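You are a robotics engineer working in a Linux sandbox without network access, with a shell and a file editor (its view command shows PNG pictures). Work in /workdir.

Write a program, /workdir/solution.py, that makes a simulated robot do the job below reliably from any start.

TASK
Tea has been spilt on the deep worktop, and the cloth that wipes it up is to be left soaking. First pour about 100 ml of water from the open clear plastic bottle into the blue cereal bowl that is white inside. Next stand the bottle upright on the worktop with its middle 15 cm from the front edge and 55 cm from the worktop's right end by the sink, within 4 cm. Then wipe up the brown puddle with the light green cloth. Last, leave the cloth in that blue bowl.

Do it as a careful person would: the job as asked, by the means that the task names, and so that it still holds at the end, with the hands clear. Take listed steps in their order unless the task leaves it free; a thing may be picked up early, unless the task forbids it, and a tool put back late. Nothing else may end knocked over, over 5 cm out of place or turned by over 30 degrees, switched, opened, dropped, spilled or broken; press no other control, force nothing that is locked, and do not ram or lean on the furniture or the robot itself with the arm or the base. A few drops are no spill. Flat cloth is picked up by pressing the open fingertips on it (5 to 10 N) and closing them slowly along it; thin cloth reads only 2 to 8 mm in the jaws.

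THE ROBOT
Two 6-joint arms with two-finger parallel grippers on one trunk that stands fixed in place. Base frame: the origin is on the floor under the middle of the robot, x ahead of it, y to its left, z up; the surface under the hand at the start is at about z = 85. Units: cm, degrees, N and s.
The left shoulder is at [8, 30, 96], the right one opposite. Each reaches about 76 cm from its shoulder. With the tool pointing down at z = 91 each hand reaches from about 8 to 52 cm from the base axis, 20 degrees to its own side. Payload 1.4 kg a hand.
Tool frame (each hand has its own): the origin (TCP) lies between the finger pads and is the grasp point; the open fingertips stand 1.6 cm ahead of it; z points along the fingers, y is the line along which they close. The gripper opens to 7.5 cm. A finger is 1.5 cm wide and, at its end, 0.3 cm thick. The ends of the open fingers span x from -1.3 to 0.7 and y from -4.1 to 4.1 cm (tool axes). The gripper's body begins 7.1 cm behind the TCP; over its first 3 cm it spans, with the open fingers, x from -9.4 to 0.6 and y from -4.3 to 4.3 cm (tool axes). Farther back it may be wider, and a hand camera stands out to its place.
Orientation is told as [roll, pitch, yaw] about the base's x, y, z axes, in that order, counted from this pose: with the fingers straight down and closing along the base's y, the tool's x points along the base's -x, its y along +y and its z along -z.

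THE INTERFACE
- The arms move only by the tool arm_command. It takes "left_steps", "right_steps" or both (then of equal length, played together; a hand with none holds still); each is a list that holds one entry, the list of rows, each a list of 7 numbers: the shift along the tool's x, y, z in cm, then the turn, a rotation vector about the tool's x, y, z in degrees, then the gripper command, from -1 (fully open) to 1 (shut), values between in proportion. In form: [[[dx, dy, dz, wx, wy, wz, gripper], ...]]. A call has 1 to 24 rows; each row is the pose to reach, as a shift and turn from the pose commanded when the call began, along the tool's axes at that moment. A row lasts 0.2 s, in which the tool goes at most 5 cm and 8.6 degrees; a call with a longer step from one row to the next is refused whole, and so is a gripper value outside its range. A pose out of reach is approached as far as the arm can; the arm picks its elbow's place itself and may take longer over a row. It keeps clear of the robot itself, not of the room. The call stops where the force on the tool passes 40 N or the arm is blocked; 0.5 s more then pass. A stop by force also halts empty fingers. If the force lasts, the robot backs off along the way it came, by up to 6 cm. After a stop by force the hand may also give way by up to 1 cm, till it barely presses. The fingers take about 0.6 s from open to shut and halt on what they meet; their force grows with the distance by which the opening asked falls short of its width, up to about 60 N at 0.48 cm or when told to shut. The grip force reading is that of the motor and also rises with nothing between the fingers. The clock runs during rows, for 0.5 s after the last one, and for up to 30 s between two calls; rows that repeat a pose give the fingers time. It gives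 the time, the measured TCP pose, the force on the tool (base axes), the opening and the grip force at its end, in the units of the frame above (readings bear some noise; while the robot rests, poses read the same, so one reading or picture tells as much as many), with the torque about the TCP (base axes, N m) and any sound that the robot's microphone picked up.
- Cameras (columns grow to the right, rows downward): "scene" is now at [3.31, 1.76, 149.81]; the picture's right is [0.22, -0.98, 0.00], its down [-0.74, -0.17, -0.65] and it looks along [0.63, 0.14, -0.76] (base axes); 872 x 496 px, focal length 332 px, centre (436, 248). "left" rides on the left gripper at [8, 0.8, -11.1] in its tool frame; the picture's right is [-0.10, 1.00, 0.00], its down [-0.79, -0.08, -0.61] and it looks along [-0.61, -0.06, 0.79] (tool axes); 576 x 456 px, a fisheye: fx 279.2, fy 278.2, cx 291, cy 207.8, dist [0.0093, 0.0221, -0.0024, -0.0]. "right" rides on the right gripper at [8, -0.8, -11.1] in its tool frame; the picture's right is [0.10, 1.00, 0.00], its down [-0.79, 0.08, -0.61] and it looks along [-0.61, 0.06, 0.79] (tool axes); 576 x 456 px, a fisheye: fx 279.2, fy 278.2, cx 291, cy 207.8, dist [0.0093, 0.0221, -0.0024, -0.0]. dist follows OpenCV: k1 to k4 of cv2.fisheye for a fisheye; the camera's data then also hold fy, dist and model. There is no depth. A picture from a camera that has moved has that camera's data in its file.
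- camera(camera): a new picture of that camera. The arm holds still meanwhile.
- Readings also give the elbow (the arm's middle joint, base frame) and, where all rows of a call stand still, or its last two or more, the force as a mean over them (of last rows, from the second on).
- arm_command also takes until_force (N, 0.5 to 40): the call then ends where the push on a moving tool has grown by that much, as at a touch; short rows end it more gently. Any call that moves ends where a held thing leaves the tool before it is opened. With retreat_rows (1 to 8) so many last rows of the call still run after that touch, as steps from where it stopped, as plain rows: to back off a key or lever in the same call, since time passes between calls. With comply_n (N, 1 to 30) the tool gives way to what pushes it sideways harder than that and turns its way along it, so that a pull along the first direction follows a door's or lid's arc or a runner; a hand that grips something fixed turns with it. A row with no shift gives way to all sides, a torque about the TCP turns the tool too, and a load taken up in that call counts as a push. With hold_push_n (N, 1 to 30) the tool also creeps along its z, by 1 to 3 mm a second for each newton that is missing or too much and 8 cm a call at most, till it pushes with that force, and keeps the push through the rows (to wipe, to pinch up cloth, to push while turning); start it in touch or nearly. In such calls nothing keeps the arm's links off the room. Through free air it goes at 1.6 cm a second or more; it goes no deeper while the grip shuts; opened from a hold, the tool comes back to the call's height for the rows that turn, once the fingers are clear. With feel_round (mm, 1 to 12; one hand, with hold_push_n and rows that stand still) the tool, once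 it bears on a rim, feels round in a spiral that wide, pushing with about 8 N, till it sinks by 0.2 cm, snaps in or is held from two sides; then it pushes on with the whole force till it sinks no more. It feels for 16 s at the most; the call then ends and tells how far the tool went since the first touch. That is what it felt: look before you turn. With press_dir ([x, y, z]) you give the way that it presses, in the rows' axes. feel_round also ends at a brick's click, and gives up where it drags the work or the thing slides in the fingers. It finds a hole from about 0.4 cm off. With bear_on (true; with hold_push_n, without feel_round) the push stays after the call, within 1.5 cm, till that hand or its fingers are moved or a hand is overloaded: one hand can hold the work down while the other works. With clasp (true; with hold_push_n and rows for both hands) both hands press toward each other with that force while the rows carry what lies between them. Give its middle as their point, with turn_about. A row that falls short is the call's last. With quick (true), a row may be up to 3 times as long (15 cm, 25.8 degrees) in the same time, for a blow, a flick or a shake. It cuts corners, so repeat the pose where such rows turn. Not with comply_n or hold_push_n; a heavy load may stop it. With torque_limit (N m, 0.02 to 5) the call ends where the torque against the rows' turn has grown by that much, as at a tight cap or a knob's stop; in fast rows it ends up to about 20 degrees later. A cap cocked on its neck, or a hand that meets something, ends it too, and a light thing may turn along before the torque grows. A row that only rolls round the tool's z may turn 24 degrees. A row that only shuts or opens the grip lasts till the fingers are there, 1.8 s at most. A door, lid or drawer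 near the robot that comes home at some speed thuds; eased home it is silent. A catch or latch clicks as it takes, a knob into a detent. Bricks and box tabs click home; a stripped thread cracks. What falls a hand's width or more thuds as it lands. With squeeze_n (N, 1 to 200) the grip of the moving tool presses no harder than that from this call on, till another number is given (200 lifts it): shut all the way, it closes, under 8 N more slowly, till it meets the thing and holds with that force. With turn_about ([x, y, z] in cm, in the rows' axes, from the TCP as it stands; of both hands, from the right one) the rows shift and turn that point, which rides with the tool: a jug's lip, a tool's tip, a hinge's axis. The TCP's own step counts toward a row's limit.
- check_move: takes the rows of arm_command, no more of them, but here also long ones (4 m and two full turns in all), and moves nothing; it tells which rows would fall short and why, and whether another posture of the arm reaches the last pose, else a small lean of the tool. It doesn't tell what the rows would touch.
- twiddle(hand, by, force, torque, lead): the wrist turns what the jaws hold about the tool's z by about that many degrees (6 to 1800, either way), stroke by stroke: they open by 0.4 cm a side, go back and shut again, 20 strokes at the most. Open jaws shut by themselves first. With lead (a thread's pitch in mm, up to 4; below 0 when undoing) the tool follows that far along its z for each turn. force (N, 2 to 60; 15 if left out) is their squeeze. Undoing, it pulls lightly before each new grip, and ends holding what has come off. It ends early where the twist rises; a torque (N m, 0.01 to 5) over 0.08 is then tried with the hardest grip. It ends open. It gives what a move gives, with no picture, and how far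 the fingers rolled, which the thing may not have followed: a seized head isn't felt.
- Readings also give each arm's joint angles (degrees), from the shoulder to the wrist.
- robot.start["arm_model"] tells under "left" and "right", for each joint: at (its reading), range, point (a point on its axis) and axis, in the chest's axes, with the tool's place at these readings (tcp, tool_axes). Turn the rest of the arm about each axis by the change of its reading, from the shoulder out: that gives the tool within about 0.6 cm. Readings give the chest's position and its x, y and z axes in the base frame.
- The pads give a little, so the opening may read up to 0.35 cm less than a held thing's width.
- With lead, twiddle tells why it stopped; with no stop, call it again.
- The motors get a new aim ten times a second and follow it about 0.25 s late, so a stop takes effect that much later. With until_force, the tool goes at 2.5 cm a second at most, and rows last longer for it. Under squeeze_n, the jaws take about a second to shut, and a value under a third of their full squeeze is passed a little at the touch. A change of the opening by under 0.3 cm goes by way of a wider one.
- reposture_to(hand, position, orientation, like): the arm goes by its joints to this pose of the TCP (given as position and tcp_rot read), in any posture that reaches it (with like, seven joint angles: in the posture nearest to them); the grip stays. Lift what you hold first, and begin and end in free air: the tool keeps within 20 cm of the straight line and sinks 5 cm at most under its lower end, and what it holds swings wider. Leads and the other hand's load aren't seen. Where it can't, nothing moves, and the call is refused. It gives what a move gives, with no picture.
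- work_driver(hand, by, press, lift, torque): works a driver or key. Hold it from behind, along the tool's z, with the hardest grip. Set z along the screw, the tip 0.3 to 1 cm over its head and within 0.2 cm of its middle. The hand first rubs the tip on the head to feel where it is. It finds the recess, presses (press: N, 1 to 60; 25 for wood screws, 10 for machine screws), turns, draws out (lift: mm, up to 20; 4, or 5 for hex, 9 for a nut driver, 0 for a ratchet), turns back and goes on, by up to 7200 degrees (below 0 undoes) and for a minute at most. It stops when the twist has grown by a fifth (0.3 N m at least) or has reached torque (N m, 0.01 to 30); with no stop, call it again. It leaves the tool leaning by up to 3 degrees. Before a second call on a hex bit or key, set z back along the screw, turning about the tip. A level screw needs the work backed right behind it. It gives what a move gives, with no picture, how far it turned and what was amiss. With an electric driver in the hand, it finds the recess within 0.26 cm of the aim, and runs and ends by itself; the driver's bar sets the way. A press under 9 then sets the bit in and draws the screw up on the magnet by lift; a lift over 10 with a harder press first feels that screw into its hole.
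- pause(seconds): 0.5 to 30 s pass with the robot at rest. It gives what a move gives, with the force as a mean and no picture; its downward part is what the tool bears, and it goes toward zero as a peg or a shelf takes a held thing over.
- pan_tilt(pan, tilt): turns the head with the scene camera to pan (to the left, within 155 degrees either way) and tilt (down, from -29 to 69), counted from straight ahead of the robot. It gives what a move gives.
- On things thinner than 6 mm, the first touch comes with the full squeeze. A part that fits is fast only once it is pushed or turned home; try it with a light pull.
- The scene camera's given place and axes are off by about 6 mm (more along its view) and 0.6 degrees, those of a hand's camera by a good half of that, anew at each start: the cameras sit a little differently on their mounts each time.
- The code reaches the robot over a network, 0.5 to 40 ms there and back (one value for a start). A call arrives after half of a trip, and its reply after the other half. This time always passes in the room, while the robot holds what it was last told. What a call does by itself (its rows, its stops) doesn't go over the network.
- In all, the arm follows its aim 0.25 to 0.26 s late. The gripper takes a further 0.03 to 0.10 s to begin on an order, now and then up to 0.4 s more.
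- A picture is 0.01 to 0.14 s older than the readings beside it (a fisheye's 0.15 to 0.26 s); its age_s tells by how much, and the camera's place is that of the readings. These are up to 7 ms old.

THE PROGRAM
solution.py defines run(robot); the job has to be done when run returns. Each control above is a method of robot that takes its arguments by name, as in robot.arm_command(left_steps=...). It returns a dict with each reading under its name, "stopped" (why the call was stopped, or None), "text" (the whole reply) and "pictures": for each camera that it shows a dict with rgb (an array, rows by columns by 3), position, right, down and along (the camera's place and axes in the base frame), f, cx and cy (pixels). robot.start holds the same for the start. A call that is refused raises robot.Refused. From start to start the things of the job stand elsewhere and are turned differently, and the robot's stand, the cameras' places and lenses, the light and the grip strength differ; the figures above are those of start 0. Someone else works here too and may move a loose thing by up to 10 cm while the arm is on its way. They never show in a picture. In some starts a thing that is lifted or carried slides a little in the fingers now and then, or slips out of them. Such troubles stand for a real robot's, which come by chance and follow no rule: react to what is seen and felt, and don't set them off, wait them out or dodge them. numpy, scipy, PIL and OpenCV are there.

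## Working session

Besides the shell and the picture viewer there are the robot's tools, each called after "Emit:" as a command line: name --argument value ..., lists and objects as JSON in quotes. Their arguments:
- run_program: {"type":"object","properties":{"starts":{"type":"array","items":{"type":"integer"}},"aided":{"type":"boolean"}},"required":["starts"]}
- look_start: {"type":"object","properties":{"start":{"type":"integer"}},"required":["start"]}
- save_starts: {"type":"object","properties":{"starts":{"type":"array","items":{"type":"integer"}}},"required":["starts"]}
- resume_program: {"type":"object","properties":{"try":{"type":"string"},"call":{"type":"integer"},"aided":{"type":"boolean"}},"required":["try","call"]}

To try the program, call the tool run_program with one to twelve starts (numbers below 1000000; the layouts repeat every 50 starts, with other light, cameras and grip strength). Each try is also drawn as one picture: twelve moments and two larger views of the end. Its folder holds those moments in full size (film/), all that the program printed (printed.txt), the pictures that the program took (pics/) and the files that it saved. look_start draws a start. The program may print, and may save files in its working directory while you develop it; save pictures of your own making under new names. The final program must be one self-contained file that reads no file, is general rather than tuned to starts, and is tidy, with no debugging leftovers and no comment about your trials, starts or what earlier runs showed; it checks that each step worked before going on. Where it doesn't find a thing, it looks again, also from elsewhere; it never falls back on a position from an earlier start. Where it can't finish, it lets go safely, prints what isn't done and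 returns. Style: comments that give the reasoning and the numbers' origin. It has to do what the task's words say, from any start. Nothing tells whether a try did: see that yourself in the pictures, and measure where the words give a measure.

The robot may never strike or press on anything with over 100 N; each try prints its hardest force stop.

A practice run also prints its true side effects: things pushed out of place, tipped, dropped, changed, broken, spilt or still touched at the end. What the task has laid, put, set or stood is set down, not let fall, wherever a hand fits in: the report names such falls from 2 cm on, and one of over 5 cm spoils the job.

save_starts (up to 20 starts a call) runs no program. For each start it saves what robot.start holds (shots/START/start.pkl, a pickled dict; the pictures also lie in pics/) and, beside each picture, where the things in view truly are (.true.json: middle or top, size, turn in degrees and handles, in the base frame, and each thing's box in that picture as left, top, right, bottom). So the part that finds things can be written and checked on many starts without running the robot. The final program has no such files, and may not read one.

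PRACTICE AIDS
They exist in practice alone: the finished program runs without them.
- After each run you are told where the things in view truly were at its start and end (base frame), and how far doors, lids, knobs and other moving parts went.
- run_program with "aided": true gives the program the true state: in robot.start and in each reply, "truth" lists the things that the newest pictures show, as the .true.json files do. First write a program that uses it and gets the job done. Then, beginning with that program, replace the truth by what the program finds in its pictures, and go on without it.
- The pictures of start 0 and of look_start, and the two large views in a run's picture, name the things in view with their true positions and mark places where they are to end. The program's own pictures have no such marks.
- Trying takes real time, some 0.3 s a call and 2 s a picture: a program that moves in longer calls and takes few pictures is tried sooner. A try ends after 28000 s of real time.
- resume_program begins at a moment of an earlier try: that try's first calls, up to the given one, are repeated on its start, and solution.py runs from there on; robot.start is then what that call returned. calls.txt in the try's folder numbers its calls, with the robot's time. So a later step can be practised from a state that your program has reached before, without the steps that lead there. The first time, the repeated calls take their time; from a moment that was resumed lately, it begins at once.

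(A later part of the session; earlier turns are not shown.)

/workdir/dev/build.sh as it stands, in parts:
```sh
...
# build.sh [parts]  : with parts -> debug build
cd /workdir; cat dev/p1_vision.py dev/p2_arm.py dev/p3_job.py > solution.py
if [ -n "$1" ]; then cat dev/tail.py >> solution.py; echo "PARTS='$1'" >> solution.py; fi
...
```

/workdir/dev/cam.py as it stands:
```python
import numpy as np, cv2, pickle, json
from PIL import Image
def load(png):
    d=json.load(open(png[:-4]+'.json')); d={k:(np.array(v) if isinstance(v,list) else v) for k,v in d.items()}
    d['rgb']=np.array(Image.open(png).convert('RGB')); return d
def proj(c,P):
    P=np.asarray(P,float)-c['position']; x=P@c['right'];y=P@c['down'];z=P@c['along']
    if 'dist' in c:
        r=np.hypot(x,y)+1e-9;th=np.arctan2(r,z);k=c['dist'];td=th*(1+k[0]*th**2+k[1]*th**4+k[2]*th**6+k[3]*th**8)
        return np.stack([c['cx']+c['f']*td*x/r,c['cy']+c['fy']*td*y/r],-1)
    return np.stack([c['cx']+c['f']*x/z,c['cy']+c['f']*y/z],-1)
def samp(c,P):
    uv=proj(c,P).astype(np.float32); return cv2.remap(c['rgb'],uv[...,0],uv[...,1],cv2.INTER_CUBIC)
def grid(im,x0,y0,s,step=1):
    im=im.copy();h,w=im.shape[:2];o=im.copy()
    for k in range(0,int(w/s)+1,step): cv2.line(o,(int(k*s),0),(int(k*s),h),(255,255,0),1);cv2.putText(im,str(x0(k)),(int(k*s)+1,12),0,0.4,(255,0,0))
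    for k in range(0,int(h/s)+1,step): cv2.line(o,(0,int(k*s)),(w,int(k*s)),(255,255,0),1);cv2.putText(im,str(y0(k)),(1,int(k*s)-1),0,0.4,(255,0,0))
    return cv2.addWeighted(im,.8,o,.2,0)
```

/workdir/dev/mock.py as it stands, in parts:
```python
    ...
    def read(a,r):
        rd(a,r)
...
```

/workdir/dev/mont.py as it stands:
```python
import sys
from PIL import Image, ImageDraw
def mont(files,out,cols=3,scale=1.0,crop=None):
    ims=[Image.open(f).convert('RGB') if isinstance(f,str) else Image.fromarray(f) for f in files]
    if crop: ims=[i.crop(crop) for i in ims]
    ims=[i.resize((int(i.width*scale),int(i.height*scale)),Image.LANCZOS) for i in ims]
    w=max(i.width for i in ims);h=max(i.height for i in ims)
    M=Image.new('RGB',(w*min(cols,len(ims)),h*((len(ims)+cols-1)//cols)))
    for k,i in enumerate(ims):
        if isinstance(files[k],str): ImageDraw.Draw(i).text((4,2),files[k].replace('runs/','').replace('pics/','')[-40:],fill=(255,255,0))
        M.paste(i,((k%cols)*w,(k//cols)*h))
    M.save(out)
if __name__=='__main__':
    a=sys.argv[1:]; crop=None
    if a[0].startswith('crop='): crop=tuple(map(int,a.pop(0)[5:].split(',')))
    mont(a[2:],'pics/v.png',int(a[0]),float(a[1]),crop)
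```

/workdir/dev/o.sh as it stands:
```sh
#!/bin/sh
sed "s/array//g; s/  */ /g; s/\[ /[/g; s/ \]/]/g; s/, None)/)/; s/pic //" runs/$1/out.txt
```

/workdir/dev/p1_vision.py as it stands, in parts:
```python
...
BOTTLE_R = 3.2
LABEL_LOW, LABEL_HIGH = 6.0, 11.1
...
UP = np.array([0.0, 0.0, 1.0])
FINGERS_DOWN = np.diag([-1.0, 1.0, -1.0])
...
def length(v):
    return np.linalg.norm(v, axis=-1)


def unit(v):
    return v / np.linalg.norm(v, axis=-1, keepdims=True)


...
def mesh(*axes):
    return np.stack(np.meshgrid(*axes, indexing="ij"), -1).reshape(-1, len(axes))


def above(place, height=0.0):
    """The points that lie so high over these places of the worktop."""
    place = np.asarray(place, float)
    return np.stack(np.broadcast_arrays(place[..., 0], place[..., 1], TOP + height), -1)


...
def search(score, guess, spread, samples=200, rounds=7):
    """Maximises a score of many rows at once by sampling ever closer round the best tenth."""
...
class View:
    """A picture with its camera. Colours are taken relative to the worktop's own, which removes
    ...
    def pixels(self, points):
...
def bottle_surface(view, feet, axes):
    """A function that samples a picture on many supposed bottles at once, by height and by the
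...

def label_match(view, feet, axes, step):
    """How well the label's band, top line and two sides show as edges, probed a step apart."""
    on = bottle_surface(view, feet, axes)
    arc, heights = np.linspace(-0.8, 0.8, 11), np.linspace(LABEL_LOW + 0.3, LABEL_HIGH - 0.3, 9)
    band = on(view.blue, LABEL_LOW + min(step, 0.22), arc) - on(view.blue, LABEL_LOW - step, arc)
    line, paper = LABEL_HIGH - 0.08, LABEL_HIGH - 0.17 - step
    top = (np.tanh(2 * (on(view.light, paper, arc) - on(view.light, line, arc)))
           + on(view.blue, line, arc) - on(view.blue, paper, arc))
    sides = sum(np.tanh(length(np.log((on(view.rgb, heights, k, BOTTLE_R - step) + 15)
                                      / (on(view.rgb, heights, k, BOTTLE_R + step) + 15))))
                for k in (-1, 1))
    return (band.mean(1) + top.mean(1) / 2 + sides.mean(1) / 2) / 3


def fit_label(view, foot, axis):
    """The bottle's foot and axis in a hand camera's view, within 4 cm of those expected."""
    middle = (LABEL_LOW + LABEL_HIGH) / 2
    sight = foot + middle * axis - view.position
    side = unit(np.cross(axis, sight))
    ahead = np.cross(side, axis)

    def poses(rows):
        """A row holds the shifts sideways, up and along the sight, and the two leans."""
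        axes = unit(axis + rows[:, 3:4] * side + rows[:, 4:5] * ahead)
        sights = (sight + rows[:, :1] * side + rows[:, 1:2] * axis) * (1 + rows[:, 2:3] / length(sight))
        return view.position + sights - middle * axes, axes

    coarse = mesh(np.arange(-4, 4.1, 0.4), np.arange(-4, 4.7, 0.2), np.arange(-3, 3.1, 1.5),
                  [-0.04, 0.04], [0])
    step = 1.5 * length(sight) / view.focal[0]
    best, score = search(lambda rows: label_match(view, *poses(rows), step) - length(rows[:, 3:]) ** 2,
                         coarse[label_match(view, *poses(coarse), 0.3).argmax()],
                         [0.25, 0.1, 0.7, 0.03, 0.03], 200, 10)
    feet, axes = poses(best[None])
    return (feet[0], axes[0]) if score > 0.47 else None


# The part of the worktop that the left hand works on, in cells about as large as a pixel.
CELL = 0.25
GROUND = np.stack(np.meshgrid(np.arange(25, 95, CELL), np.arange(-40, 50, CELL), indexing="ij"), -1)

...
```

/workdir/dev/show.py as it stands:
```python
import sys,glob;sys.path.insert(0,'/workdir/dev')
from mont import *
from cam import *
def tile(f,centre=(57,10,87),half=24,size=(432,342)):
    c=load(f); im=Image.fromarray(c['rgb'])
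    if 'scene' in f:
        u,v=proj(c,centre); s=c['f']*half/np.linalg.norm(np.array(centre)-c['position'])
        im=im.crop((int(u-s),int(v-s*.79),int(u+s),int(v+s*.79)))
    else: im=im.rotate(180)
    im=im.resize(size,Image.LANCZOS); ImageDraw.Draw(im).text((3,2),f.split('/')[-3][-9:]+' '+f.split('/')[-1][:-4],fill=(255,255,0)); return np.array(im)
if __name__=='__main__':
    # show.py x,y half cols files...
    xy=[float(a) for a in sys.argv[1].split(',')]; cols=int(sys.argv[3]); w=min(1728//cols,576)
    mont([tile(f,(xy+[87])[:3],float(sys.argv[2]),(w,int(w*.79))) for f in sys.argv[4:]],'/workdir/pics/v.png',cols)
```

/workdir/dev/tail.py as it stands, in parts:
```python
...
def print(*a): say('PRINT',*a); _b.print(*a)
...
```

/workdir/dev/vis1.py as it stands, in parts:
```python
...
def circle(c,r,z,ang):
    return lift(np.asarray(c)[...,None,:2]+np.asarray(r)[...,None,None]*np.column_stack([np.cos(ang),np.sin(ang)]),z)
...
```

View /workdir/pics/v.png

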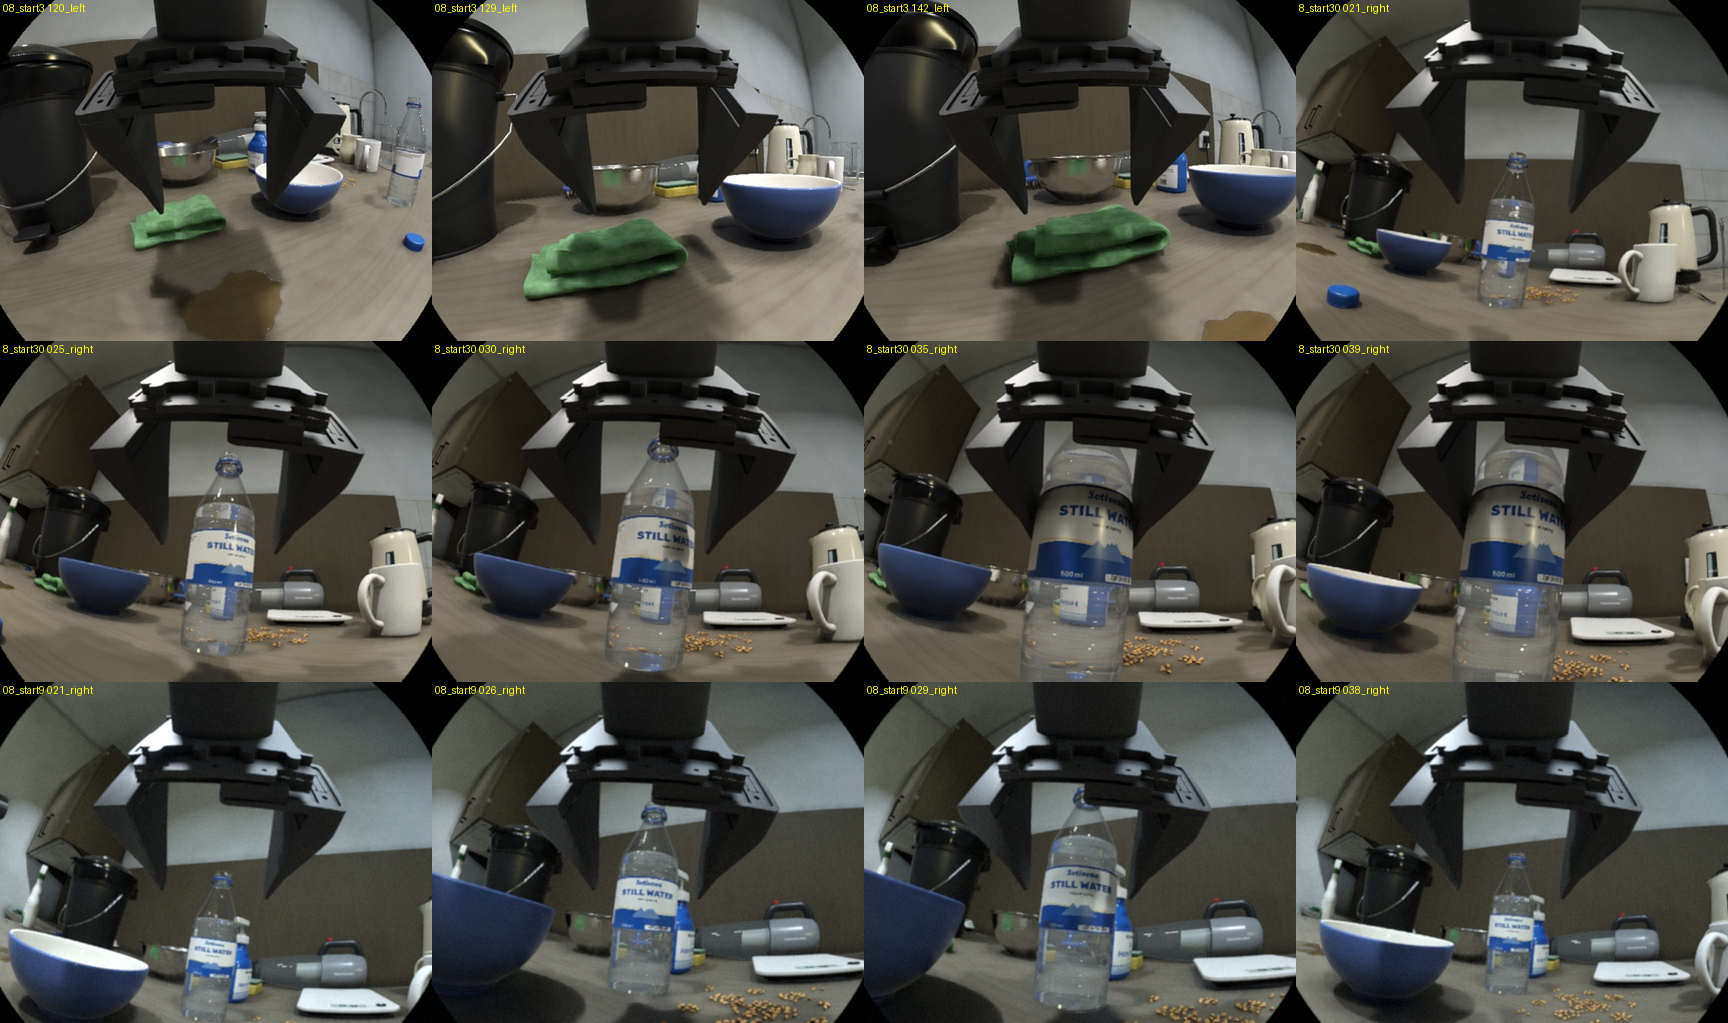

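```bash
cd /workdir && python3 - <<'E'
import pickle,numpy as np
L=pickle.load(open('runs/008_start3/log.pkl','rb'))
for i in range(125,137):
    n,kw,r=L[i]
    if n=='arm_command': print(i+1,r['left_joint angles'],r['left_contact_force'],r['left_ft_torque'])
L=pickle.load(open('runs/008_start30/log.pkl','rb'))
for i,(n,kw,r) in enumerate(L):
    if n=='arm_command':
        s='left' if 'left_steps' in kw else 'right'
        if r[s+'_joint angles'][3]<42 or r['stopped']: print(i+1,s,r[s+'_joint angles'],r[s+'_contact_force'],(r['stopped'] or '')[:60])
E
dev/o.sh 008_start30 | sed "s/('light[^)]*)//" | grep -v find_bowl | grep -B7 -A7 'PRINT Setback: stopped'; dev/o.sh 008_start30 | sed "s/('water[^)]*)//" | tail -32 | grep -v find_bowl; python3 dev/show.py 64,12 22 4 $(ls runs/008_start30/pics/*.png | tail -12 | sed '4,5d') $(ls runs/008_start9/pics/*.png | tail -2)
```

```text
126 [16.0, 40.0, 0.0, 60.0, 31.7, 89.1, 1.3] [-11.9, 3.9, -4.0] [-0.03, 0.0, 0.04]
127 [16.0, 59.6, 0.0, 35.4, 35.4, 89.1, 1.3] [-14.9, 4.1, -3.7] [-0.03, -0.06, 0.08]
128 [16.2, 62.9, 0.0, 33.2, 38.8, 88.8, 0.6] [-12.7, 4.4, -3.5] [-0.01, -0.06, 0.03]
129 [16.2, 62.9, 0.0, 30.6, 38.9, 88.8, 0.5] [0.7, 0.3, 0.6] [0.01, -0.01, 0.03]
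132 [16.2, 67.4, 0.0, 29.0, 33.6, 88.8, 0.5] [-13.4, 4.5, -0.3] [0.0, -0.05, -0.02]
133 [16.2, 71.9, 0.0, 23.8, 35.8, 88.4, 0.6] [6.1, -1.5, 9.1] [-0.18, 0.17, -0.02]
134 [16.1, 71.4, 0.0, 25.3, 32.6, 87.6, 1.1] [9.8, -2.5, -1.1] [-0.07, -0.09, -0.03]
135 [16.3, 70.7, 0.0, 26.0, 33.2, 87.7, 0.8] [8.7, -2.4, -0.5] [-0.05, 0.05, 0.01]
136 [16.3, 60.8, 0.0, 22.7, 44.5, 88.4, 0.3] [-2.3, 2.0, -0.1] [-0.05, -0.06, -0.08]
137 [-19.5, 2.6, 0.0, 96.1, 63.4, 89.1, 0.4] [6.0, 0.0, 2.7] [0.05, -0.02, 0.08]
39 right [14.2, 58.7, 0.0, 26.1, 23.6, 76.5, -4.0] [-15.5, -3.4, -8.7] 
40 right [23.2, 63.2, 0.0, 38.6, -3.5, 101.8, -59.7] [-2.5, -1.9, -3.2] 
46 right [23.8, 62.9, 0.0, 47.9, -9.6, 103.1, -67.5] [1.5, 0.0, -1.4] stopped in row 2 (right hand): the arm was blocked; the comm
85 right [11.1, 11.4, 0.0, 116.1, -29.2, 90.1, 0.9] [1.6, 0.3, -0.3] stopped in row 4 (right hand): the held thing left the tool;
114 right [13.8, 58.6, 0.0, 26.2, 23.1, 76.5, -3.6] [-12.9, -2.4, -6.6] 
115 right [23.1, 62.6, 0.0, 38.2, -3.2, 101.7, -59.2] [4.3, 1.1, -1.6] 
157 right [25.0, 62.7, 0.0, 40.4, -5.2, 104.7, -61.7] [-14.3, -7.0, -7.0] 
162 right [14.6, 60.3, 0.0, 25.7, 24.1, 77.4, -5.4] [-0.8, 1.1, -4.4] 
184 left [11.0, 58.4, 0.0, 40.5, 34.6, 89.3, 0.8] [-14.7, 3.3, -2.2] 
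187 left [11.0, 58.9, 0.0, 40.1, 35.1, 89.2, 0.8] [-10.8, 1.4, -1.6] 
188 left [10.9, 53.5, 0.0, 32.7, 49.2, 89.1, 0.7] [-0.9, 0.2, -1.8] 
193 left [8.5, 58.7, 0.0, 41.5, 34.9, 89.3, 1.3] [-1.7, 1.5, -1.2] 
194 left [8.5, 59.2, 0.0, 36.7, 36.1, 89.0, 0.9] [-1.0, -0.9, 0.0] 
195 left [8.6, 60.3, 0.0, 36.7, 37.1, 88.9, 0.7] [-1.4, 1.8, -0.3] 
198 left [8.5, 64.8, 0.0, 35.2, 32.2, 88.9, 0.8] [-14.7, 2.2, 0.0] 
199 left [8.5, 68.6, 0.0, 29.9, 34.4, 88.8, 0.5] [4.7, -1.1, 13.2] 
200 left [8.5, 68.9, 0.0, 29.9, 32.8, 88.8, 0.5] [4.8, -0.7, 11.5] 
215 left [-9.6, 41.3, 0.0, 33.4, 65.5, 87.9, -1.1] [-10.1, -2.0, -6.5] 
219 left [21.7, 55.4, 0.0, 27.5, 28.4, 90.8, 2.2] [-10.9, 5.1, -3.8] 
223 left [21.9, 67.4, 0.0, 30.1, 28.2, 90.0, 2.1] [-15.0, 5.1, 0.6] 
227 left [22.4, 68.0, 0.0, 28.7, 28.6, 88.4, 1.0] [-12.4, 3.7, -0.8] 
228 left [22.2, 59.1, 0.0, 32.7, 27.5, 88.8, 0.8] [2.1, -1.7, -1.1] 
 [42] right ('water', [75.6, -7.0, 102.8], 61) 
 fit_label [79.82 -15.11 97.99 -0.41 0.77 0.5 0.62]
 hold [0.04 -0.09 0.03] [-0.94 -0.02 -0.33]
 [43] scene ('water', [75.6, -7.0, 102.8], 61) 
[44] t=41.8 r p [75.91 -7.63 100.64] lean 82 err [0.21 0.01 -1.18] [-0. 1.4 0.1] F 4.3 w 5.9 7s
[45] t=42.7 r p [75.85 -7.63 101.01] lean 83 err [0.15 0.02 -0.81] [0.1 0.7 0.1] F 4.3 w 5.9 9s
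[46] t=44.1 r p [75.26 -7.86 98.2] lean 78 err [-0.44 -0.22 -3.63] [-1.4 5.8 0.] F 4.3 w 5.9 13s
PRINT Setback: stopped in row 2 (right hand): the arm was blocked; the commanded pose is now the measured one.
[47] t=49.6 r p [66.06 -12.76 107.89] lean 77 err [-0.93 0.23 2.84] [0.1 -6.5 0.5] F 4.3 w 5.9 39s
[48] t=51.5 r p [54.66 -20.29 106.64] lean 78 err [-0.81 -0.01 1.6] [0.2 -7.1 0.2] F 4.3 w 5.9 7s
 [50] right ('water', [54.6, -20.1, 107.4], 8) 
 fit_label None
 hold [0.04 -0.09 0.03] [-0.94 -0.02 -0.33]
[51] t=54.2 r p [55.37 -20.18 100.29] lean 79 err [-0.1 0.11 2.74] [0.5 -8.4 0.] F 4.3 w 5.9 4s
[52] t=55.2 r p [55.93 -20.17 98.81] lean 74 err [0.47 0.11 1.26] [0.6 -3.8 -0.] F 4.3 w 5.9 3s
--
[80] t=83.2 r p [57.98 -19.71 96.06] lean 74 err [0.94 0.21 1.53] [0.9 -3.8 0.1] F 0.0 w 7.49 2s
[81] t=84.5 r p [57.99 -19.71 96.04] lean 74 err [0.95 0.2 1.51] [0.6 -3.9 -0.] F 0.0 w 5.78 3s
 [83] right ('water', [57.2, -19.9, 95.7], 0) 
 fit_label None
 hold [0. 0. 0.] [-0.96 -0. -0.28]
[84] t=87.5 r p [57.86 -19.99 96.29] lean 74 err [0.81 -0.07 0.76] [0.6 -3.5 -0.2] F 4.3 w 5.76 4s
[85] t=89.5 r p [58.21 -19.83 103.06] lean 80 err [1.17 0.08 4.53] [1.9 -9.8 -0.2] F 4.3 w 2.74 5s
PRINT Setback: stopped in row 4 (right hand): the held thing left the tool; the commanded pose is now the measured one.
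[86] t=91.0 r p [58.05 -19.96 102.51] lean 77 err [-0.16 -0.13 -0.55] [-1. 3.1 0.3] F 0.0 w 7.5 2s
[87] t=93.6 r p [40.62 -23.37 104.53] lean 77 err [0.09 -0.16 -0.04] [-0.8 2.4 0.3] F 0.0 w 7.5 4s
[88] t=95.9 r p [31.51 -44.79 99.09] lean 67 err [-0.45 0.19 0.09] [1. 2.6 0.] F 0.0 w 7.5 4s
 [89] scene ('water', [56.7, -20.0, 95.6], 0) 
 find_bottle [57.35 -19.95]
 [90] scene ('water', [56.7, -20.0, 95.6], 0) 
[91] t=98.4 r p [41.08 -23.42 96.76] lean 66 err [-0.56 -0.41 -0.74] [-1.1 3.9 -0.3] F 0.0 w 7.5 4s
[200] t=201.7 l p [71.69 20.17 87.81] lean 47 err [0.57 -0.16 1.11] [-0.2 -2.1 -0.5] F -7.0 w 1.62 36s
 [201] scene  ('light', [74.1, 19.7, 86.4])
[202] t=207.1 l p [58.76 16.24 87.9] lean 30 err [2.64 -1.76 1.2] [-1.9 -5.9 -0.7] F -5.0 w 1.57 54s
[203] t=211.0 l p [54.7 15.51 87.88] lean 26 err [1.58 2.01 1.18] [2.4 -2.6 3.1] F -5.0 w 1.55 43s
[204] t=214.8 l p [58.72 38.41 88.64] lean 24 err [0.22 -0.9 -0.06] [-0.9 0.1 -3.4] F 0.0 w 1.53 40s
 [205] scene  ('light', [60.9, 37.6, 86.5])
 [206] scene  ('light', [60.9, 37.6, 86.6])
[207] t=219.0 l p [53.68 19.51 87.85] lean 26 err [1.68 2.26 1.15] [2.7 -2.7 3.9] F -5.0 w 1.51 32s
[208] t=222.6 l p [58.71 38.52 88.56] lean 24 err [0.21 -0.79 -0.14] [-0.6 0.4 -3.2] F 0.0 w 1.51 30s
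 [209] scene  ('light', [60.8, 37.7, 86.5])
 [210] scene  ('light', [60.8, 37.7, 86.5])
[211] t=226.8 l p [53.21 19.99 87.84] lean 26 err [1.71 2.24 1.14] [2.8 -2.5 3.8] F -5.0 w 1.48 34s
[212] t=230.2 l p [58.61 38.53 88.52] lean 23 err [0.1 -0.78 -0.18] [-0.6 0.5 -3.4] F 0.0 w 1.48 30s
 [213] scene  ('light', [60.7, 37.7, 86.5])
 [214] scene  ('light', [60.7, 37.7, 86.5])
[215] t=232.8 l p [58.44 38.82 106.36] lean 39 err [-0.07 -0.49 -0.64] [0.2 1.5 -2.6] F 0.0 w 1.48 20s
 [216] scene  ('light', [61.0, 38.2, 103.1])
 [218] left  ('light', [61.0, 38.3, 103.2])
[219] t=238.3 l p [69.29 5.36 106.43] lean 67 err [0.27 0.81 -0.57] [-0.2 0.7 2.5] F 0.0 w 1.47 47s
 [220] scene  ('light', [72.2, 4.6, 100.8])
 [222] left  ('light', [72.2, 4.6, 102.7])
[223] t=243.2 l p [69.26 4.83 90.66] lean 53 err [0.24 0.28 0.66] [-0.7 -0.9 1.7] F 0.0 w 1.47 30s
 [224] scene  ('light', [71.2, 4.5, 88.9])
 [226] left  ('light', [71.2, 4.5, 88.9])
[227] t=246.2 l p [69.06 3.93 90.8] lean 53 err [0.04 -0.61 0.8] [-0.9 -1.2 -0.7] F 0.0 w 4.86 20s
[228] t=248.4 l p [68.86 4.42 98.59] lean 59 err [-0.16 -0.13 -2.41] [0.9 2.3 -0.4] F 0.0 w 4.87 14s
[229] t=252.3 l p [34.73 40.52 98.14] lean 14 err [0.56 0.24 0.14] [-0.1 1.2 -0.3] F 0.0 w 4.87 5s
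 [230] scene  ('light', [70.9, 4.1, 88.9])
```

View /workdir/pics/v.png

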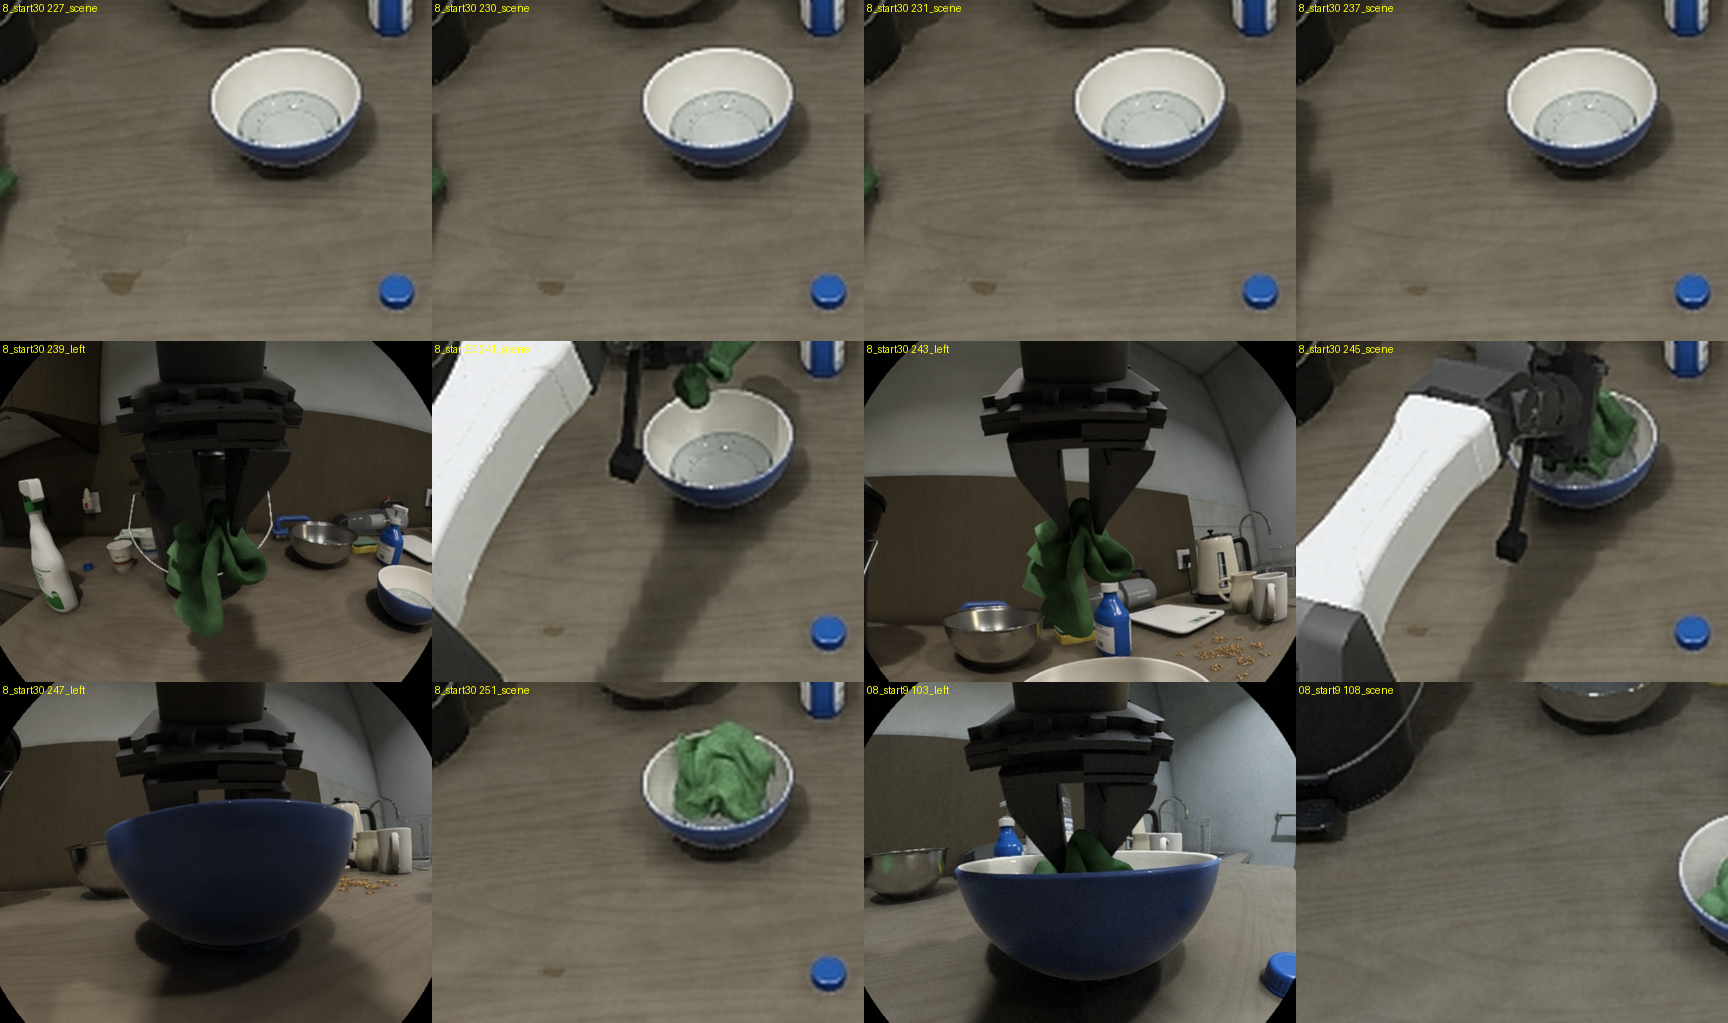

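```bash
cd /workdir && cat > dev/t_block.py <<'E'
import pickle,sys,numpy as np
from scipy.spatial.transform import Rotation as R
D=R.from_matrix(np.diag([-1.,1,-1]))
for run in sys.argv[1:]:
    st=run.split('start')[1]; s=pickle.load(open(f'shots/{int(st)%50}/start.pkl','rb')); L=pickle.load(open(f'runs/{run}/log.pkl','rb'))
    pose=lambda r,k:(np.array(r[k+'_position']),R.from_euler('xyz',r[k+'_tcp_rot'],degrees=True)*D)
    C={k:pose(s,k) for k in ('left','right')}; M=dict(C); out=[]; dead=set()
    for i,(n,kw,r) in enumerate(L):
        if n!='arm_command': continue
        k='left' if 'left_steps' in kw else 'right'; rows=np.array(kw[k+'_steps'][0]); p,A=C[k]
        if k in dead: continue
        C[k]=(p+A.apply(rows[-1,:3]),A*R.from_rotvec(rows[-1,3:6],degrees=True)); m=M[k] if r['stopped'] else pose(r,k)
        d=np.linalg.norm(C[k][0]-m[0]); a=np.degrees((C[k][1]*m[1].inv()).magnitude())
        if d>5.3: out.append(f"{i+1}{k[0]} n{len(rows)} cmd{np.linalg.norm(rows[-1,:3]):.1f} moved{np.linalg.norm(m[0]-M[k][0]):.1f} off {d:.1f}/{a:.0f}"+('!!' if r['stopped'] else ''))
        M[k]=m
        if r['stopped']: dead.add(k)
    print(run,'; '.join(out))
E
python3 dev/t_block.py 008_start30 008_start3 008_start0 008_start9
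```

```text
008_start30 34r n4 cmd3.1 moved2.2 off 6.0/9; 37r n5 cmd7.2 moved7.2 off 5.7/9; 40r n14 cmd3.7 moved4.9 off 5.8/9; 44r n3 cmd1.0 moved2.0 off 6.8/10; 45r n2 cmd1.2 moved0.4 off 7.6/10; 46r n2 cmd0.8 moved0.0 off 8.5/11!!; 199l n6 cmd8.7 moved1.2 off 8.1/12; 200l n12 cmd0.0 moved0.5 off 8.3/13; 202l n24 cmd13.5 moved13.5 off 5.5/11
008_start3 33r n5 cmd6.0 moved0.3 off 5.4/8; 34r n4 cmd3.1 moved2.4 off 6.0/9; 37r n5 cmd7.2 moved7.3 off 5.6/9; 90r n5 cmd1.8 moved0.9 off 5.3/7; 133l n6 cmd8.8 moved2.1 off 7.8/12; 134l n12 cmd0.0 moved0.0 off 7.8/12!!
008_start0 130l n12 cmd0.0 moved0.6 off 5.5/9
008_start9 72l n6 cmd8.5 moved1.8 off 7.2/11; 73l n12 cmd0.0 moved1.2 off 7.4/12
```

```bash
cd /workdir && cat > dev/labelset.py <<'E'
import sys,json,glob,pickle,time;sys.path.insert(0,'dev')
import p1_vision as V
from p1_vision import *
from cam import load
def items(runs):
    for run in runs:
        L=pickle.load(open(f'{run}/log.pkl','rb')); F=sorted(glob.glob(f'{run}/pics/*right.png')); v0=View(load(F[0])); k=0; last=None
        for e in L:
            if e[0]=='move': last=e[7]
            elif e[0] in('arm_command','pause'): last=e[2]
            if (e[0]=='pic' and e[1]=='right') or (e[0]=='camera' and e[1]['camera']=='right'):
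                k+=1; tr=e[3] if e[0]=='pic' else e[2].get('truth'); b=[x for x in tr if x['name']=='water bottle']
                if not b: continue
                R=Rotation.from_euler('xyz',last['right_tcp_rot'],degrees=True).as_matrix()@FINGERS_DOWN; p=np.array(last['right_position']); w=last['right_gripper_width']
                if w>7: yield F[k],'free',View(load(F[k]),v0.cast),above(b[0]['centre']),UP
                elif w>5: a=R@unit(np.array([-.94,0,-.34])); yield F[k],'held',View(load(F[k]),v0.cast),p-9.5*a,a
SC=[0];_s=V.search
def s2(*a,**k):
    r=_s(*a,**k);SC[:]=[r[1],r[0]];return r
V.search=s2
if __name__=='__main__':
    np.set_printoptions(precision=1,suppress=True,linewidth=200)
    for run in sys.argv[1:]:
        o={'free':[],'held':[],'none':[]}
        for f,kind,v,foot,a in items([run]):
            V.fit_label(v,foot,a); o[kind].append(f'{SC[0]*100:.0f}'+(f'({SC[1][1]:.1f},{SC[1][2]:.1f})' if kind=='held' else ''))
            if kind=='free':
                side=unit(np.cross(UP,foot-v.position)); m=[]
                for d in (-9,9): V.fit_label(v,foot+d*side,a); m.append(SC[0])
                o['none'].append(f'{max(m)*100:.0f}')
        print(run[5:],*[k+' '+' '.join(x) for k,x in o.items()],sep=' | ')
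E
time python3 dev/labelset.py runs/007* runs/008*
```

```text
007_start0 | free 67 72 71 51 47 71 | held 61(-0.2,-0.2) 70(-0.3,-0.3) 76(-0.3,-0.3) 74(-0.2,-0.3) 65(-0.3,-0.3) 66(-0.3,-0.3) | none 24 22 27 24 24 27
007_start10 | free 55 54 51 35 43 52 | held 41(-0.5,0.2) 35(4.0,2.2) 44(-0.7,-0.2) 39(-0.6,-0.3) 36(4.3,3.2) 31(4.2,2.8) | none 38 33 28 26 26 27
007_start12 | free 68 68 66 55 49 66 | held 52(-0.5,3.0) 52(-0.5,3.0) 71(-0.4,0.2) 76(-0.4,0.2) 64(-0.4,0.2) 63(-0.4,0.2) | none 37 31 33 37 23 25
007_start26 | free 77 66 70 68 62 78 | held 76(-0.8,0.4) 77(-0.8,0.4) 72(-0.9,0.3) 80(-0.8,0.4) 74(-0.8,0.4) 73(-0.8,0.4) | none 33 26 33 26 26 28
007_start3 | free 64 64 60 58 48 67 | held 60(-0.1,-0.4) 60(-0.2,-0.5) 66(-0.2,-0.5) 60(-0.1,-0.4) 48(-0.4,1.4) 49(-0.4,1.4) | none 31 31 31 26 24 29
007_start30 | free 57 59 59 43 | held 55(-0.0,-0.6) | none 23 21 23 24
007_start37 | free 70 69 56 41 54 68 | held 50(-0.3,1.3) 48(-0.2,1.3) 70(-0.1,-0.7) 63(-0.0,-0.6) 65(-0.0,-0.8) 64(-0.1,-0.9) | none 43 32 28 26 23 24
007_start8 | free 75 71 70 64 68 73 | held 52(-0.6,3.0) 55(-0.6,2.6) 76(-0.3,-0.3) 74(-0.2,-0.3) 55(-0.7,3.1) 56(-0.7,3.1) | none 25 19 26 30 27 31
008_start0 | free 71 72 74 | held 57(-0.0,-0.0) 55(-0.0,0.0) 69(-0.1,-0.1) 68(-0.1,-0.1) 57(-0.1,-0.0) 54(-0.0,-0.1) | none 26 22 25
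008_start3 | free 60 67 66 | held 41(-0.2,2.7) 47(-0.0,1.0) 44(-0.4,3.2) 45(-0.5,3.2) 42(-0.0,1.3) 42(-0.4,3.3) | none 31 31 29
008_start30 | free 58 63 59 62 64 57 57 64 62 | held 36(0.0,1.2) 38(0.1,1.2) 62(0.1,-0.5) 55(0.2,-0.4) 54(0.2,-0.4) 66(-1.1,-1.7) 43(0.1,-0.2) 44(0.2,-0.3) 69(-0.9,-0.4) 52(-1.1,0.5) 69(-2.3,-0.4) 68(-2.3,-0.4) | none 30 22 25 30 26 28 28 27 28
008_start9 | free 48 52 46 47 51 46 48 52 45 | held  | none 27 22 22 24 21 23 23 22 23
real	0m45.227s
user	0m43.702s
sys	0m2.314s
```

```bash
cd /workdir && python3 - <<'E'
s=open('dev/p1_vision.py').read()
a=s.index('def label_match'); b=s.index('# The part of the worktop that the left')
s=s[:a]+'''def label_match(view, feet, axes, step):
    """How well the label's band, top line and two sides show as edges, probed a step apart."""
    on = bottle_surface(view, feet, axes)
    arc, heights = np.linspace(-0.8, 0.8, 11), np.linspace(LABEL_LOW + 0.3, LABEL_HIGH - 0.3, 9)

    def differs(here, there):
        return np.tanh(1.5 * length(np.log((on(view.rgb, *here) + 10) / (on(view.rgb, *there) + 10))))

    band, below = LABEL_LOW + min(step, 0.22), LABEL_LOW - step
    low = np.tanh(3 * (np.maximum(on(view.tint, band, arc), 0.3) - np.maximum(on(view.tint, below, arc), 0.3)))
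    line, paper = LABEL_HIGH - 0.08, LABEL_HIGH - 0.17 - step
    darkest = np.min([on(view.red, line + d * step, arc) for d in (-0.4, 0, 0.4)], 0)
    high = (np.tanh(3 * (on(view.red, paper, arc) - darkest))
            * np.clip(0.6 + 4 * (on(view.tint, line, arc) - on(view.tint, paper - 0.2, arc)), 0.3, 1))
    sides = sum(differs((heights, k, BOTTLE_R - step), (heights, k, BOTTLE_R + step)) for k in (-1, 1))
    return (low.mean(1) + high.mean(1) + sides.mean(1) / 2) / 3


def fit_label(view, foot, axis, held=False):
    """The bottle's foot and axis in a hand camera's view, within 4 cm of those expected. A held
    bottle can slide that far along its axis, but hardly in any other way."""
    middle = (LABEL_LOW + LABEL_HIGH) / 2
    sight = foot + middle * axis - view.position
    side = unit(np.cross(axis, sight))
    ahead = np.cross(side, axis)

    def poses(rows):
        """A row holds the shifts sideways, up and along the sight, and the two leans."""
        axes = unit(axis + rows[:, 3:4] * side + rows[:, 4:5] * ahead)
        sights = (sight + rows[:, :1] * side + rows[:, 1:2] * axis) * (1 + rows[:, 2:3] / length(sight))
        return view.position + sights - middle * axes, axes

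    def fine_match(rows):
        step = max(1.5 * length(sight) / view.focal[0], 0.1)
        return label_match(view, *poses(rows), step) - length(rows[:, 3:]) ** 2

    wide, deep = (0.4, 1.5) if held else (3.2, 2.4)
    coarse = mesh(np.arange(-wide, wide + 0.1, 0.4), np.arange(-4.6, 4.7, 0.2), np.linspace(-deep, deep, 5),
                  [-0.04, 0.04], [-0.1, 0, 0.1] if held else [0])
    guesses = coarse[np.argsort(-label_match(view, *poses(coarse), 0.27))[:3]]
    best, score = max((search(fine_match, guess, [0.2, 0.1, 0.5, 0.03, 0.03], 200, 8) for guess in guesses),
                      key=lambda fit: fit[1])
    feet, axes = poses(best[None])
    V_SC[:]=[score,best]
    return (feet[0], axes[0]) if score > 0.5 else None


V_SC=[0]
'''+s[b:]
open('dev/p1_vision.py','w').write(s)
s=open('dev/labelset.py').read()
s=s.replace("V.search=s2","SC=V.V_SC").replace("V.fit_label(v,foot,a); o","V.fit_label(v,foot,a,kind=='held'); o").replace("{SC[1][2]:.1f})","{SC[1][2]:.1f},{SC[1][4]*57:.0f})")
open('dev/labelset.py','w').write(s)
E
time python3 dev/labelset.py runs/007* runs/008*
```

```text
007_start0 | free 90 92 91 85 87 92 | held 84(-0.3,-0.2,-1) 89(-0.2,-0.2,-2) 90(-0.2,-0.2,-3) 92(-0.2,-0.1,-3) 86(-0.2,-0.2,-2) 87(-0.2,-0.2,-2) | none 33 30 39 34 38 34
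007_start10 | free 81 77 76 53 51 75 | held 52(-0.5,0.2,-1) 53(-0.6,0.1,0) 56(-0.8,-0.2,-1) 53(-0.6,-0.1,-1) 53(-0.7,-0.2,-3) 51(4.1,2.5,1) | none 45 40 40 38 35 36
007_start12 | free 88 90 85 81 85 88 | held 86(-0.0,0.3,-1) 87(-0.0,0.3,-2) 87(-0.3,0.4,-3) 91(-0.4,0.3,-1) 84(-0.4,0.4,-2) 86(-0.3,0.3,-2) | none 47 45 41 45 34 35
007_start26 | free 95 93 90 90 86 96 | held 92(-0.8,0.5,-3) 93(-0.9,0.5,-2) 91(-0.8,0.4,-5) 94(-0.8,0.4,-3) 89(-0.7,0.5,-5) 89(-0.7,0.4,-5) | none 41 36 36 36 38 31
007_start3 | free 87 86 84 84 82 88 | held 82(-0.1,-0.3,-0) 82(-0.1,-0.4,0) 85(-0.1,-0.5,1) 82(-0.0,-0.4,-1) 84(-0.1,-0.4,1) 83(-0.1,-0.3,1) | none 38 37 36 40 36 36
007_start30 | free 81 83 81 76 | held 74(0.0,-0.4,5) | none 30 28 29 34
007_start37 | free 92 92 86 85 82 90 | held 88(-0.1,-0.4,3) 87(0.0,-0.3,1) 90(-0.0,-0.6,-0) 89(-0.0,-0.5,0) 90(-0.0,-0.8,-0) 88(-0.1,-0.8,1) | none 52 43 40 35 34 35
007_start8 | free 94 93 90 89 90 92 | held 88(-0.2,-0.2,1) 90(-0.2,-0.3,1) 91(-0.2,-0.1,-2) 94(-0.1,-0.2,-0) 90(-0.2,-0.1,-0) 93(-0.2,-0.1,1) | none 31 29 31 33 37 37
008_start0 | free 93 93 90 | held 84(-0.0,0.1,1) 81(0.0,0.1,1) 91(0.0,0.1,-0) 90(-0.0,0.1,0) 85(-0.1,0.0,1) 81(0.0,0.1,-1) | none 42 27 34
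008_start3 | free 83 87 87 | held 82(0.2,-0.5,1) 78(0.2,-0.5,1) 83(0.1,-0.6,1) 82(0.2,-0.6,0) 80(0.2,-0.6,1) 79(0.2,-0.5,1) | none 39 37 36
008_start30 | free 82 87 85 84 85 79 80 87 86 | held 67(0.4,0.3,4) 65(0.4,0.3,4) 80(0.1,-0.6,1) 79(0.2,-0.4,0) 78(0.2,-0.4,-1) 88(-1.1,-1.7,3) 66(0.2,0.0,7) 68(0.1,-0.4,1) 90(-0.9,-0.4,-0) 88(-1.4,-0.6,-3) 87(-2.3,-0.4,-3) 83(-2.3,-0.4,-4) | none 31 27 31 34 31 33 31 32 32
008_start9 | free 74 77 74 73 77 74 73 76 74 | held  | none 37 33 34 33 31 32 32 32 34
real	0m58.096s
user	0m57.244s
sys	0m1.004s
```

```bash
cd /workdir && cat > dev/t_lab.py <<'E'
from labelset import *
from mont import mont
tiles=[]
I=list(items(['runs/007_start10']))[2:10]+list(items(['runs/008_start30']))[-4:]
for f,kind,v,foot,a in I:
    r=V.fit_label(v,foot,a,kind=='held'); im=np.uint8(np.clip(14*np.sqrt(v.rgb*1.6),0,255)).copy()
    if r:
        e1=unit(np.cross(r[1],r[0]-v.position));e2=np.cross(r[1],e1); t=np.linspace(.3,2.84,9)[:,None]
        for z in (LABEL_LOW,LABEL_HIGH):
            for u in v.pixels(r[0]+z*r[1]+3.2*(np.cos(t)*e1+np.sin(t)*e2)): cv2.circle(im,tuple(int(x) for x in u),2,(255,0,0),-1)
    tiles.append(im[::-1,::-1][60:400,88:488].copy())
mont(tiles,'pics/v.png',4)
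E
cd /workdir && PYTHONPATH=dev python3 dev/t_lab.py; dev/o.sh 008_start30 | sed "s/('light[^)]*)//" | grep -v 'find_bowl\|water_in\|scene' | sed -n '/^\[105\]/,/^\[178\]/p' | grep 't=\|hold' | cut -c1-120
```

```text
[105] t=110.4 r p [56.38 -20.17 94.63] lean 70 err [0.14 -0.01 0.11] [0.1 0. -0.1] F 0.0 w 5.88 3s
 hold [0. 0. 0.] [-0.94 0. -0.34]
[108] t=113.2 r p [56.44 -20.12 94.85] lean 70 err [0.2 0.04 -0.67] [0.1 0.5 -0.1] F 4.3 w 5.88 5s
[109] t=114.6 r p [56.53 -20.14 97.53] lean 69 err [0.29 0.02 -0.99] [0. 1. 0.] F 4.3 w 5.88 4s
 hold [0. 0. 0.] [-0.94 0. -0.34]
[112] t=117.3 r p [53.57 -20.68 104.08] lean 69 err [0.27 0.06 -0.92] [-0.1 0.9 0.] F 4.3 w 5.88 4s
[114] t=120.1 r p [72.44 -9.95 105.88] lean 71 err [0.2 -0.33 0.88] [0.5 -1. -0.6] F 4.3 w 5.82 8s
[115] t=123.5 r p [75.84 -7.89 103.59] lean 81 err [0.09 -0.19 0.8] [1.3 -0.1 0.2] F 4.3 w 5.85 11s
 hold [0.93 -0.08 0.4] [-0.94 -0.02 -0.35]
[119] t=125.9 r p [75.41 -7. 101.35] lean 82 err [0.18 -0.13 -0.82] [1. 1.1 0.4] F 4.3 w 5.85 10s
[120] t=126.8 r p [75.24 -6.81 101.58] lean 82 err [0. 0.07 -0.59] [-0.6 0.6 -0.2] F 4.3 w 5.85 19s
[121] t=127.7 r p [75.24 -6.85 101.62] lean 84 err [0.02 0.01 0.07] [-0.3 0.1 -0.4] F 4.3 w 5.85 19s
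[123] t=128.9 r p [75.28 -6.85 102.04] lean 85 err [0.05 0.01 0.65] [0.4 -0.5 -0.3] F 4.3 w 5.85 18s
[125] t=130.1 r p [75.26 -6.86 101.68] lean 86 err [0.03 -0.01 0.46] [-0. -0.4 -0.2] F 4.3 w 5.85 23s
[127] t=131.4 r p [75.24 -6.85 101.95] lean 86 err [0.02 0. 0.79] [0.2 -0.8 -0.2] F 4.3 w 5.85 19s
[129] t=132.5 r p [75.29 -6.84 102.08] lean 87 err [0.07 0.01 0.94] [0.1 -0.9 -0.1] F 4.3 w 5.85 17s
[131] t=133.7 r p [75.25 -6.82 101.95] lean 87 err [0.03 0.03 0.83] [0. -0.7 -0.1] F 4.3 w 5.85 28s
[133] t=134.9 r p [75.25 -6.9 102.01] lean 87 err [0.02 -0.05 0.91] [-0. -0.6 -0.1] F 4.3 w 5.85 24s
[135] t=136.1 r p [75.24 -6.97 102.33] lean 88 err [0.02 -0.12 1.24] [0.3 -1.1 -0.3] F 4.3 w 5.85 23s
[147] t=142.7 r p [75.19 -6.98 102.48] lean 88 err [-0.03 -0.14 1.41] [0.1 -1.3 -0.7] F 3.8 w 5.85 17s
[149] t=143.8 r p [75.15 -6.99 102.37] lean 89 err [-0.07 -0.15 1.32] [0.2 -1. -0.6] F 3.8 w 5.85 17s
[151] t=145.2 r p [75.13 -7. 102.5] lean 89 err [-0.09 -0.16 1.47] [0.2 -1.3 -0.6] F 3.7 w 5.85 28s
[157] t=148.9 r p [75.09 -6.48 102.65] lean 81 err [-0.17 0.44 -0.53] [-0.8 -0.2 -0.1] F 3.3 w 5.84 25s
 hold [1.46 -0.09 0.49] [-0.93 -0.02 -0.37]
[162] t=153.6 r p [72.4 -9.42 103.83] lean 69 err [0.16 0.2 -1.17] [-1.8 0.3 -0.1] F 3.2 w 5.84 11s
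[163] t=156.8 r p [55.75 -20.08 106.42] lean 68 err [0.18 0.16 -0.12] [-1.3 0. 0.1] F 3.2 w 5.85 12s
 hold [2.22 0. 0.82] [-0.92 -0.01 -0.39]
[166] t=159.7 r p [55.72 -20.21 100.82] lean 68 err [0.11 0.12 0.96] [-1.5 -1. 0.1] F 3.2 w 5.84 5s
[167] t=160.6 r p [55.65 -20.42 99.95] lean 67 err [0.03 -0.09 0.09] [-0.1 -0.2 0.1] F 3.2 w 5.84 4s
 hold [2.19 0.01 0.86] [-0.92 -0.01 -0.4]
[170] t=163.6 r p [55.71 -20.41 97.12] lean 67 err [0.13 -0.07 0.28] [0.1 -0.7 0.1] F 3.2 w 5.84 6s
[171] t=165.1 r p [55.66 -20.47 96.95] lean 67 err [0.07 -0.13 0.11] [0.2 -0.4 -0.1] F -1.0 w 5.84 5s
[172] t=165.8 r p [55.65 -20.45 97.01] lean 67 err [0.07 -0.11 0.17] [0.2 -0.5 -0.1] F 0.0 w 5.84 2s
[173] t=168.0 r p [55.64 -20.38 97.04] lean 67 err [0.06 -0.04 0.2] [0.2 -0.5 0.] F 0.0 w 7.5 6s
[174] t=170.6 r p [38.3 -23.81 98.25] lean 67 err [0.4 -0.12 -0.1] [0.2 -0.1 0.1] F 0.0 w 7.5 5s
[175] t=172.7 r p [31.89 -45.04 98.59] lean 69 err [-0.07 -0.06 -0.41] [0.3 0.5 -0.1] F 0.0 w 7.5 5s
[178] t=175.4 l p [55.96 20.36 96.68] lean 35 err [-0.55 0.05 -0.32] [-0. 0.7 0.5] F 0.0 w 7.5 4sTraceback (most recent call last):
  File "/workdir/dev/t_lab.py", line 1, in <module>
    from labelset import *
  File "/workdir/dev/labelset.py", line 2, in <module>
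    import p1_vision as V
  File "/workdir/dev/p1_vision.py", line 10, in <module>
    import cv2
ModuleNotFoundError: No module named 'cv2'
```

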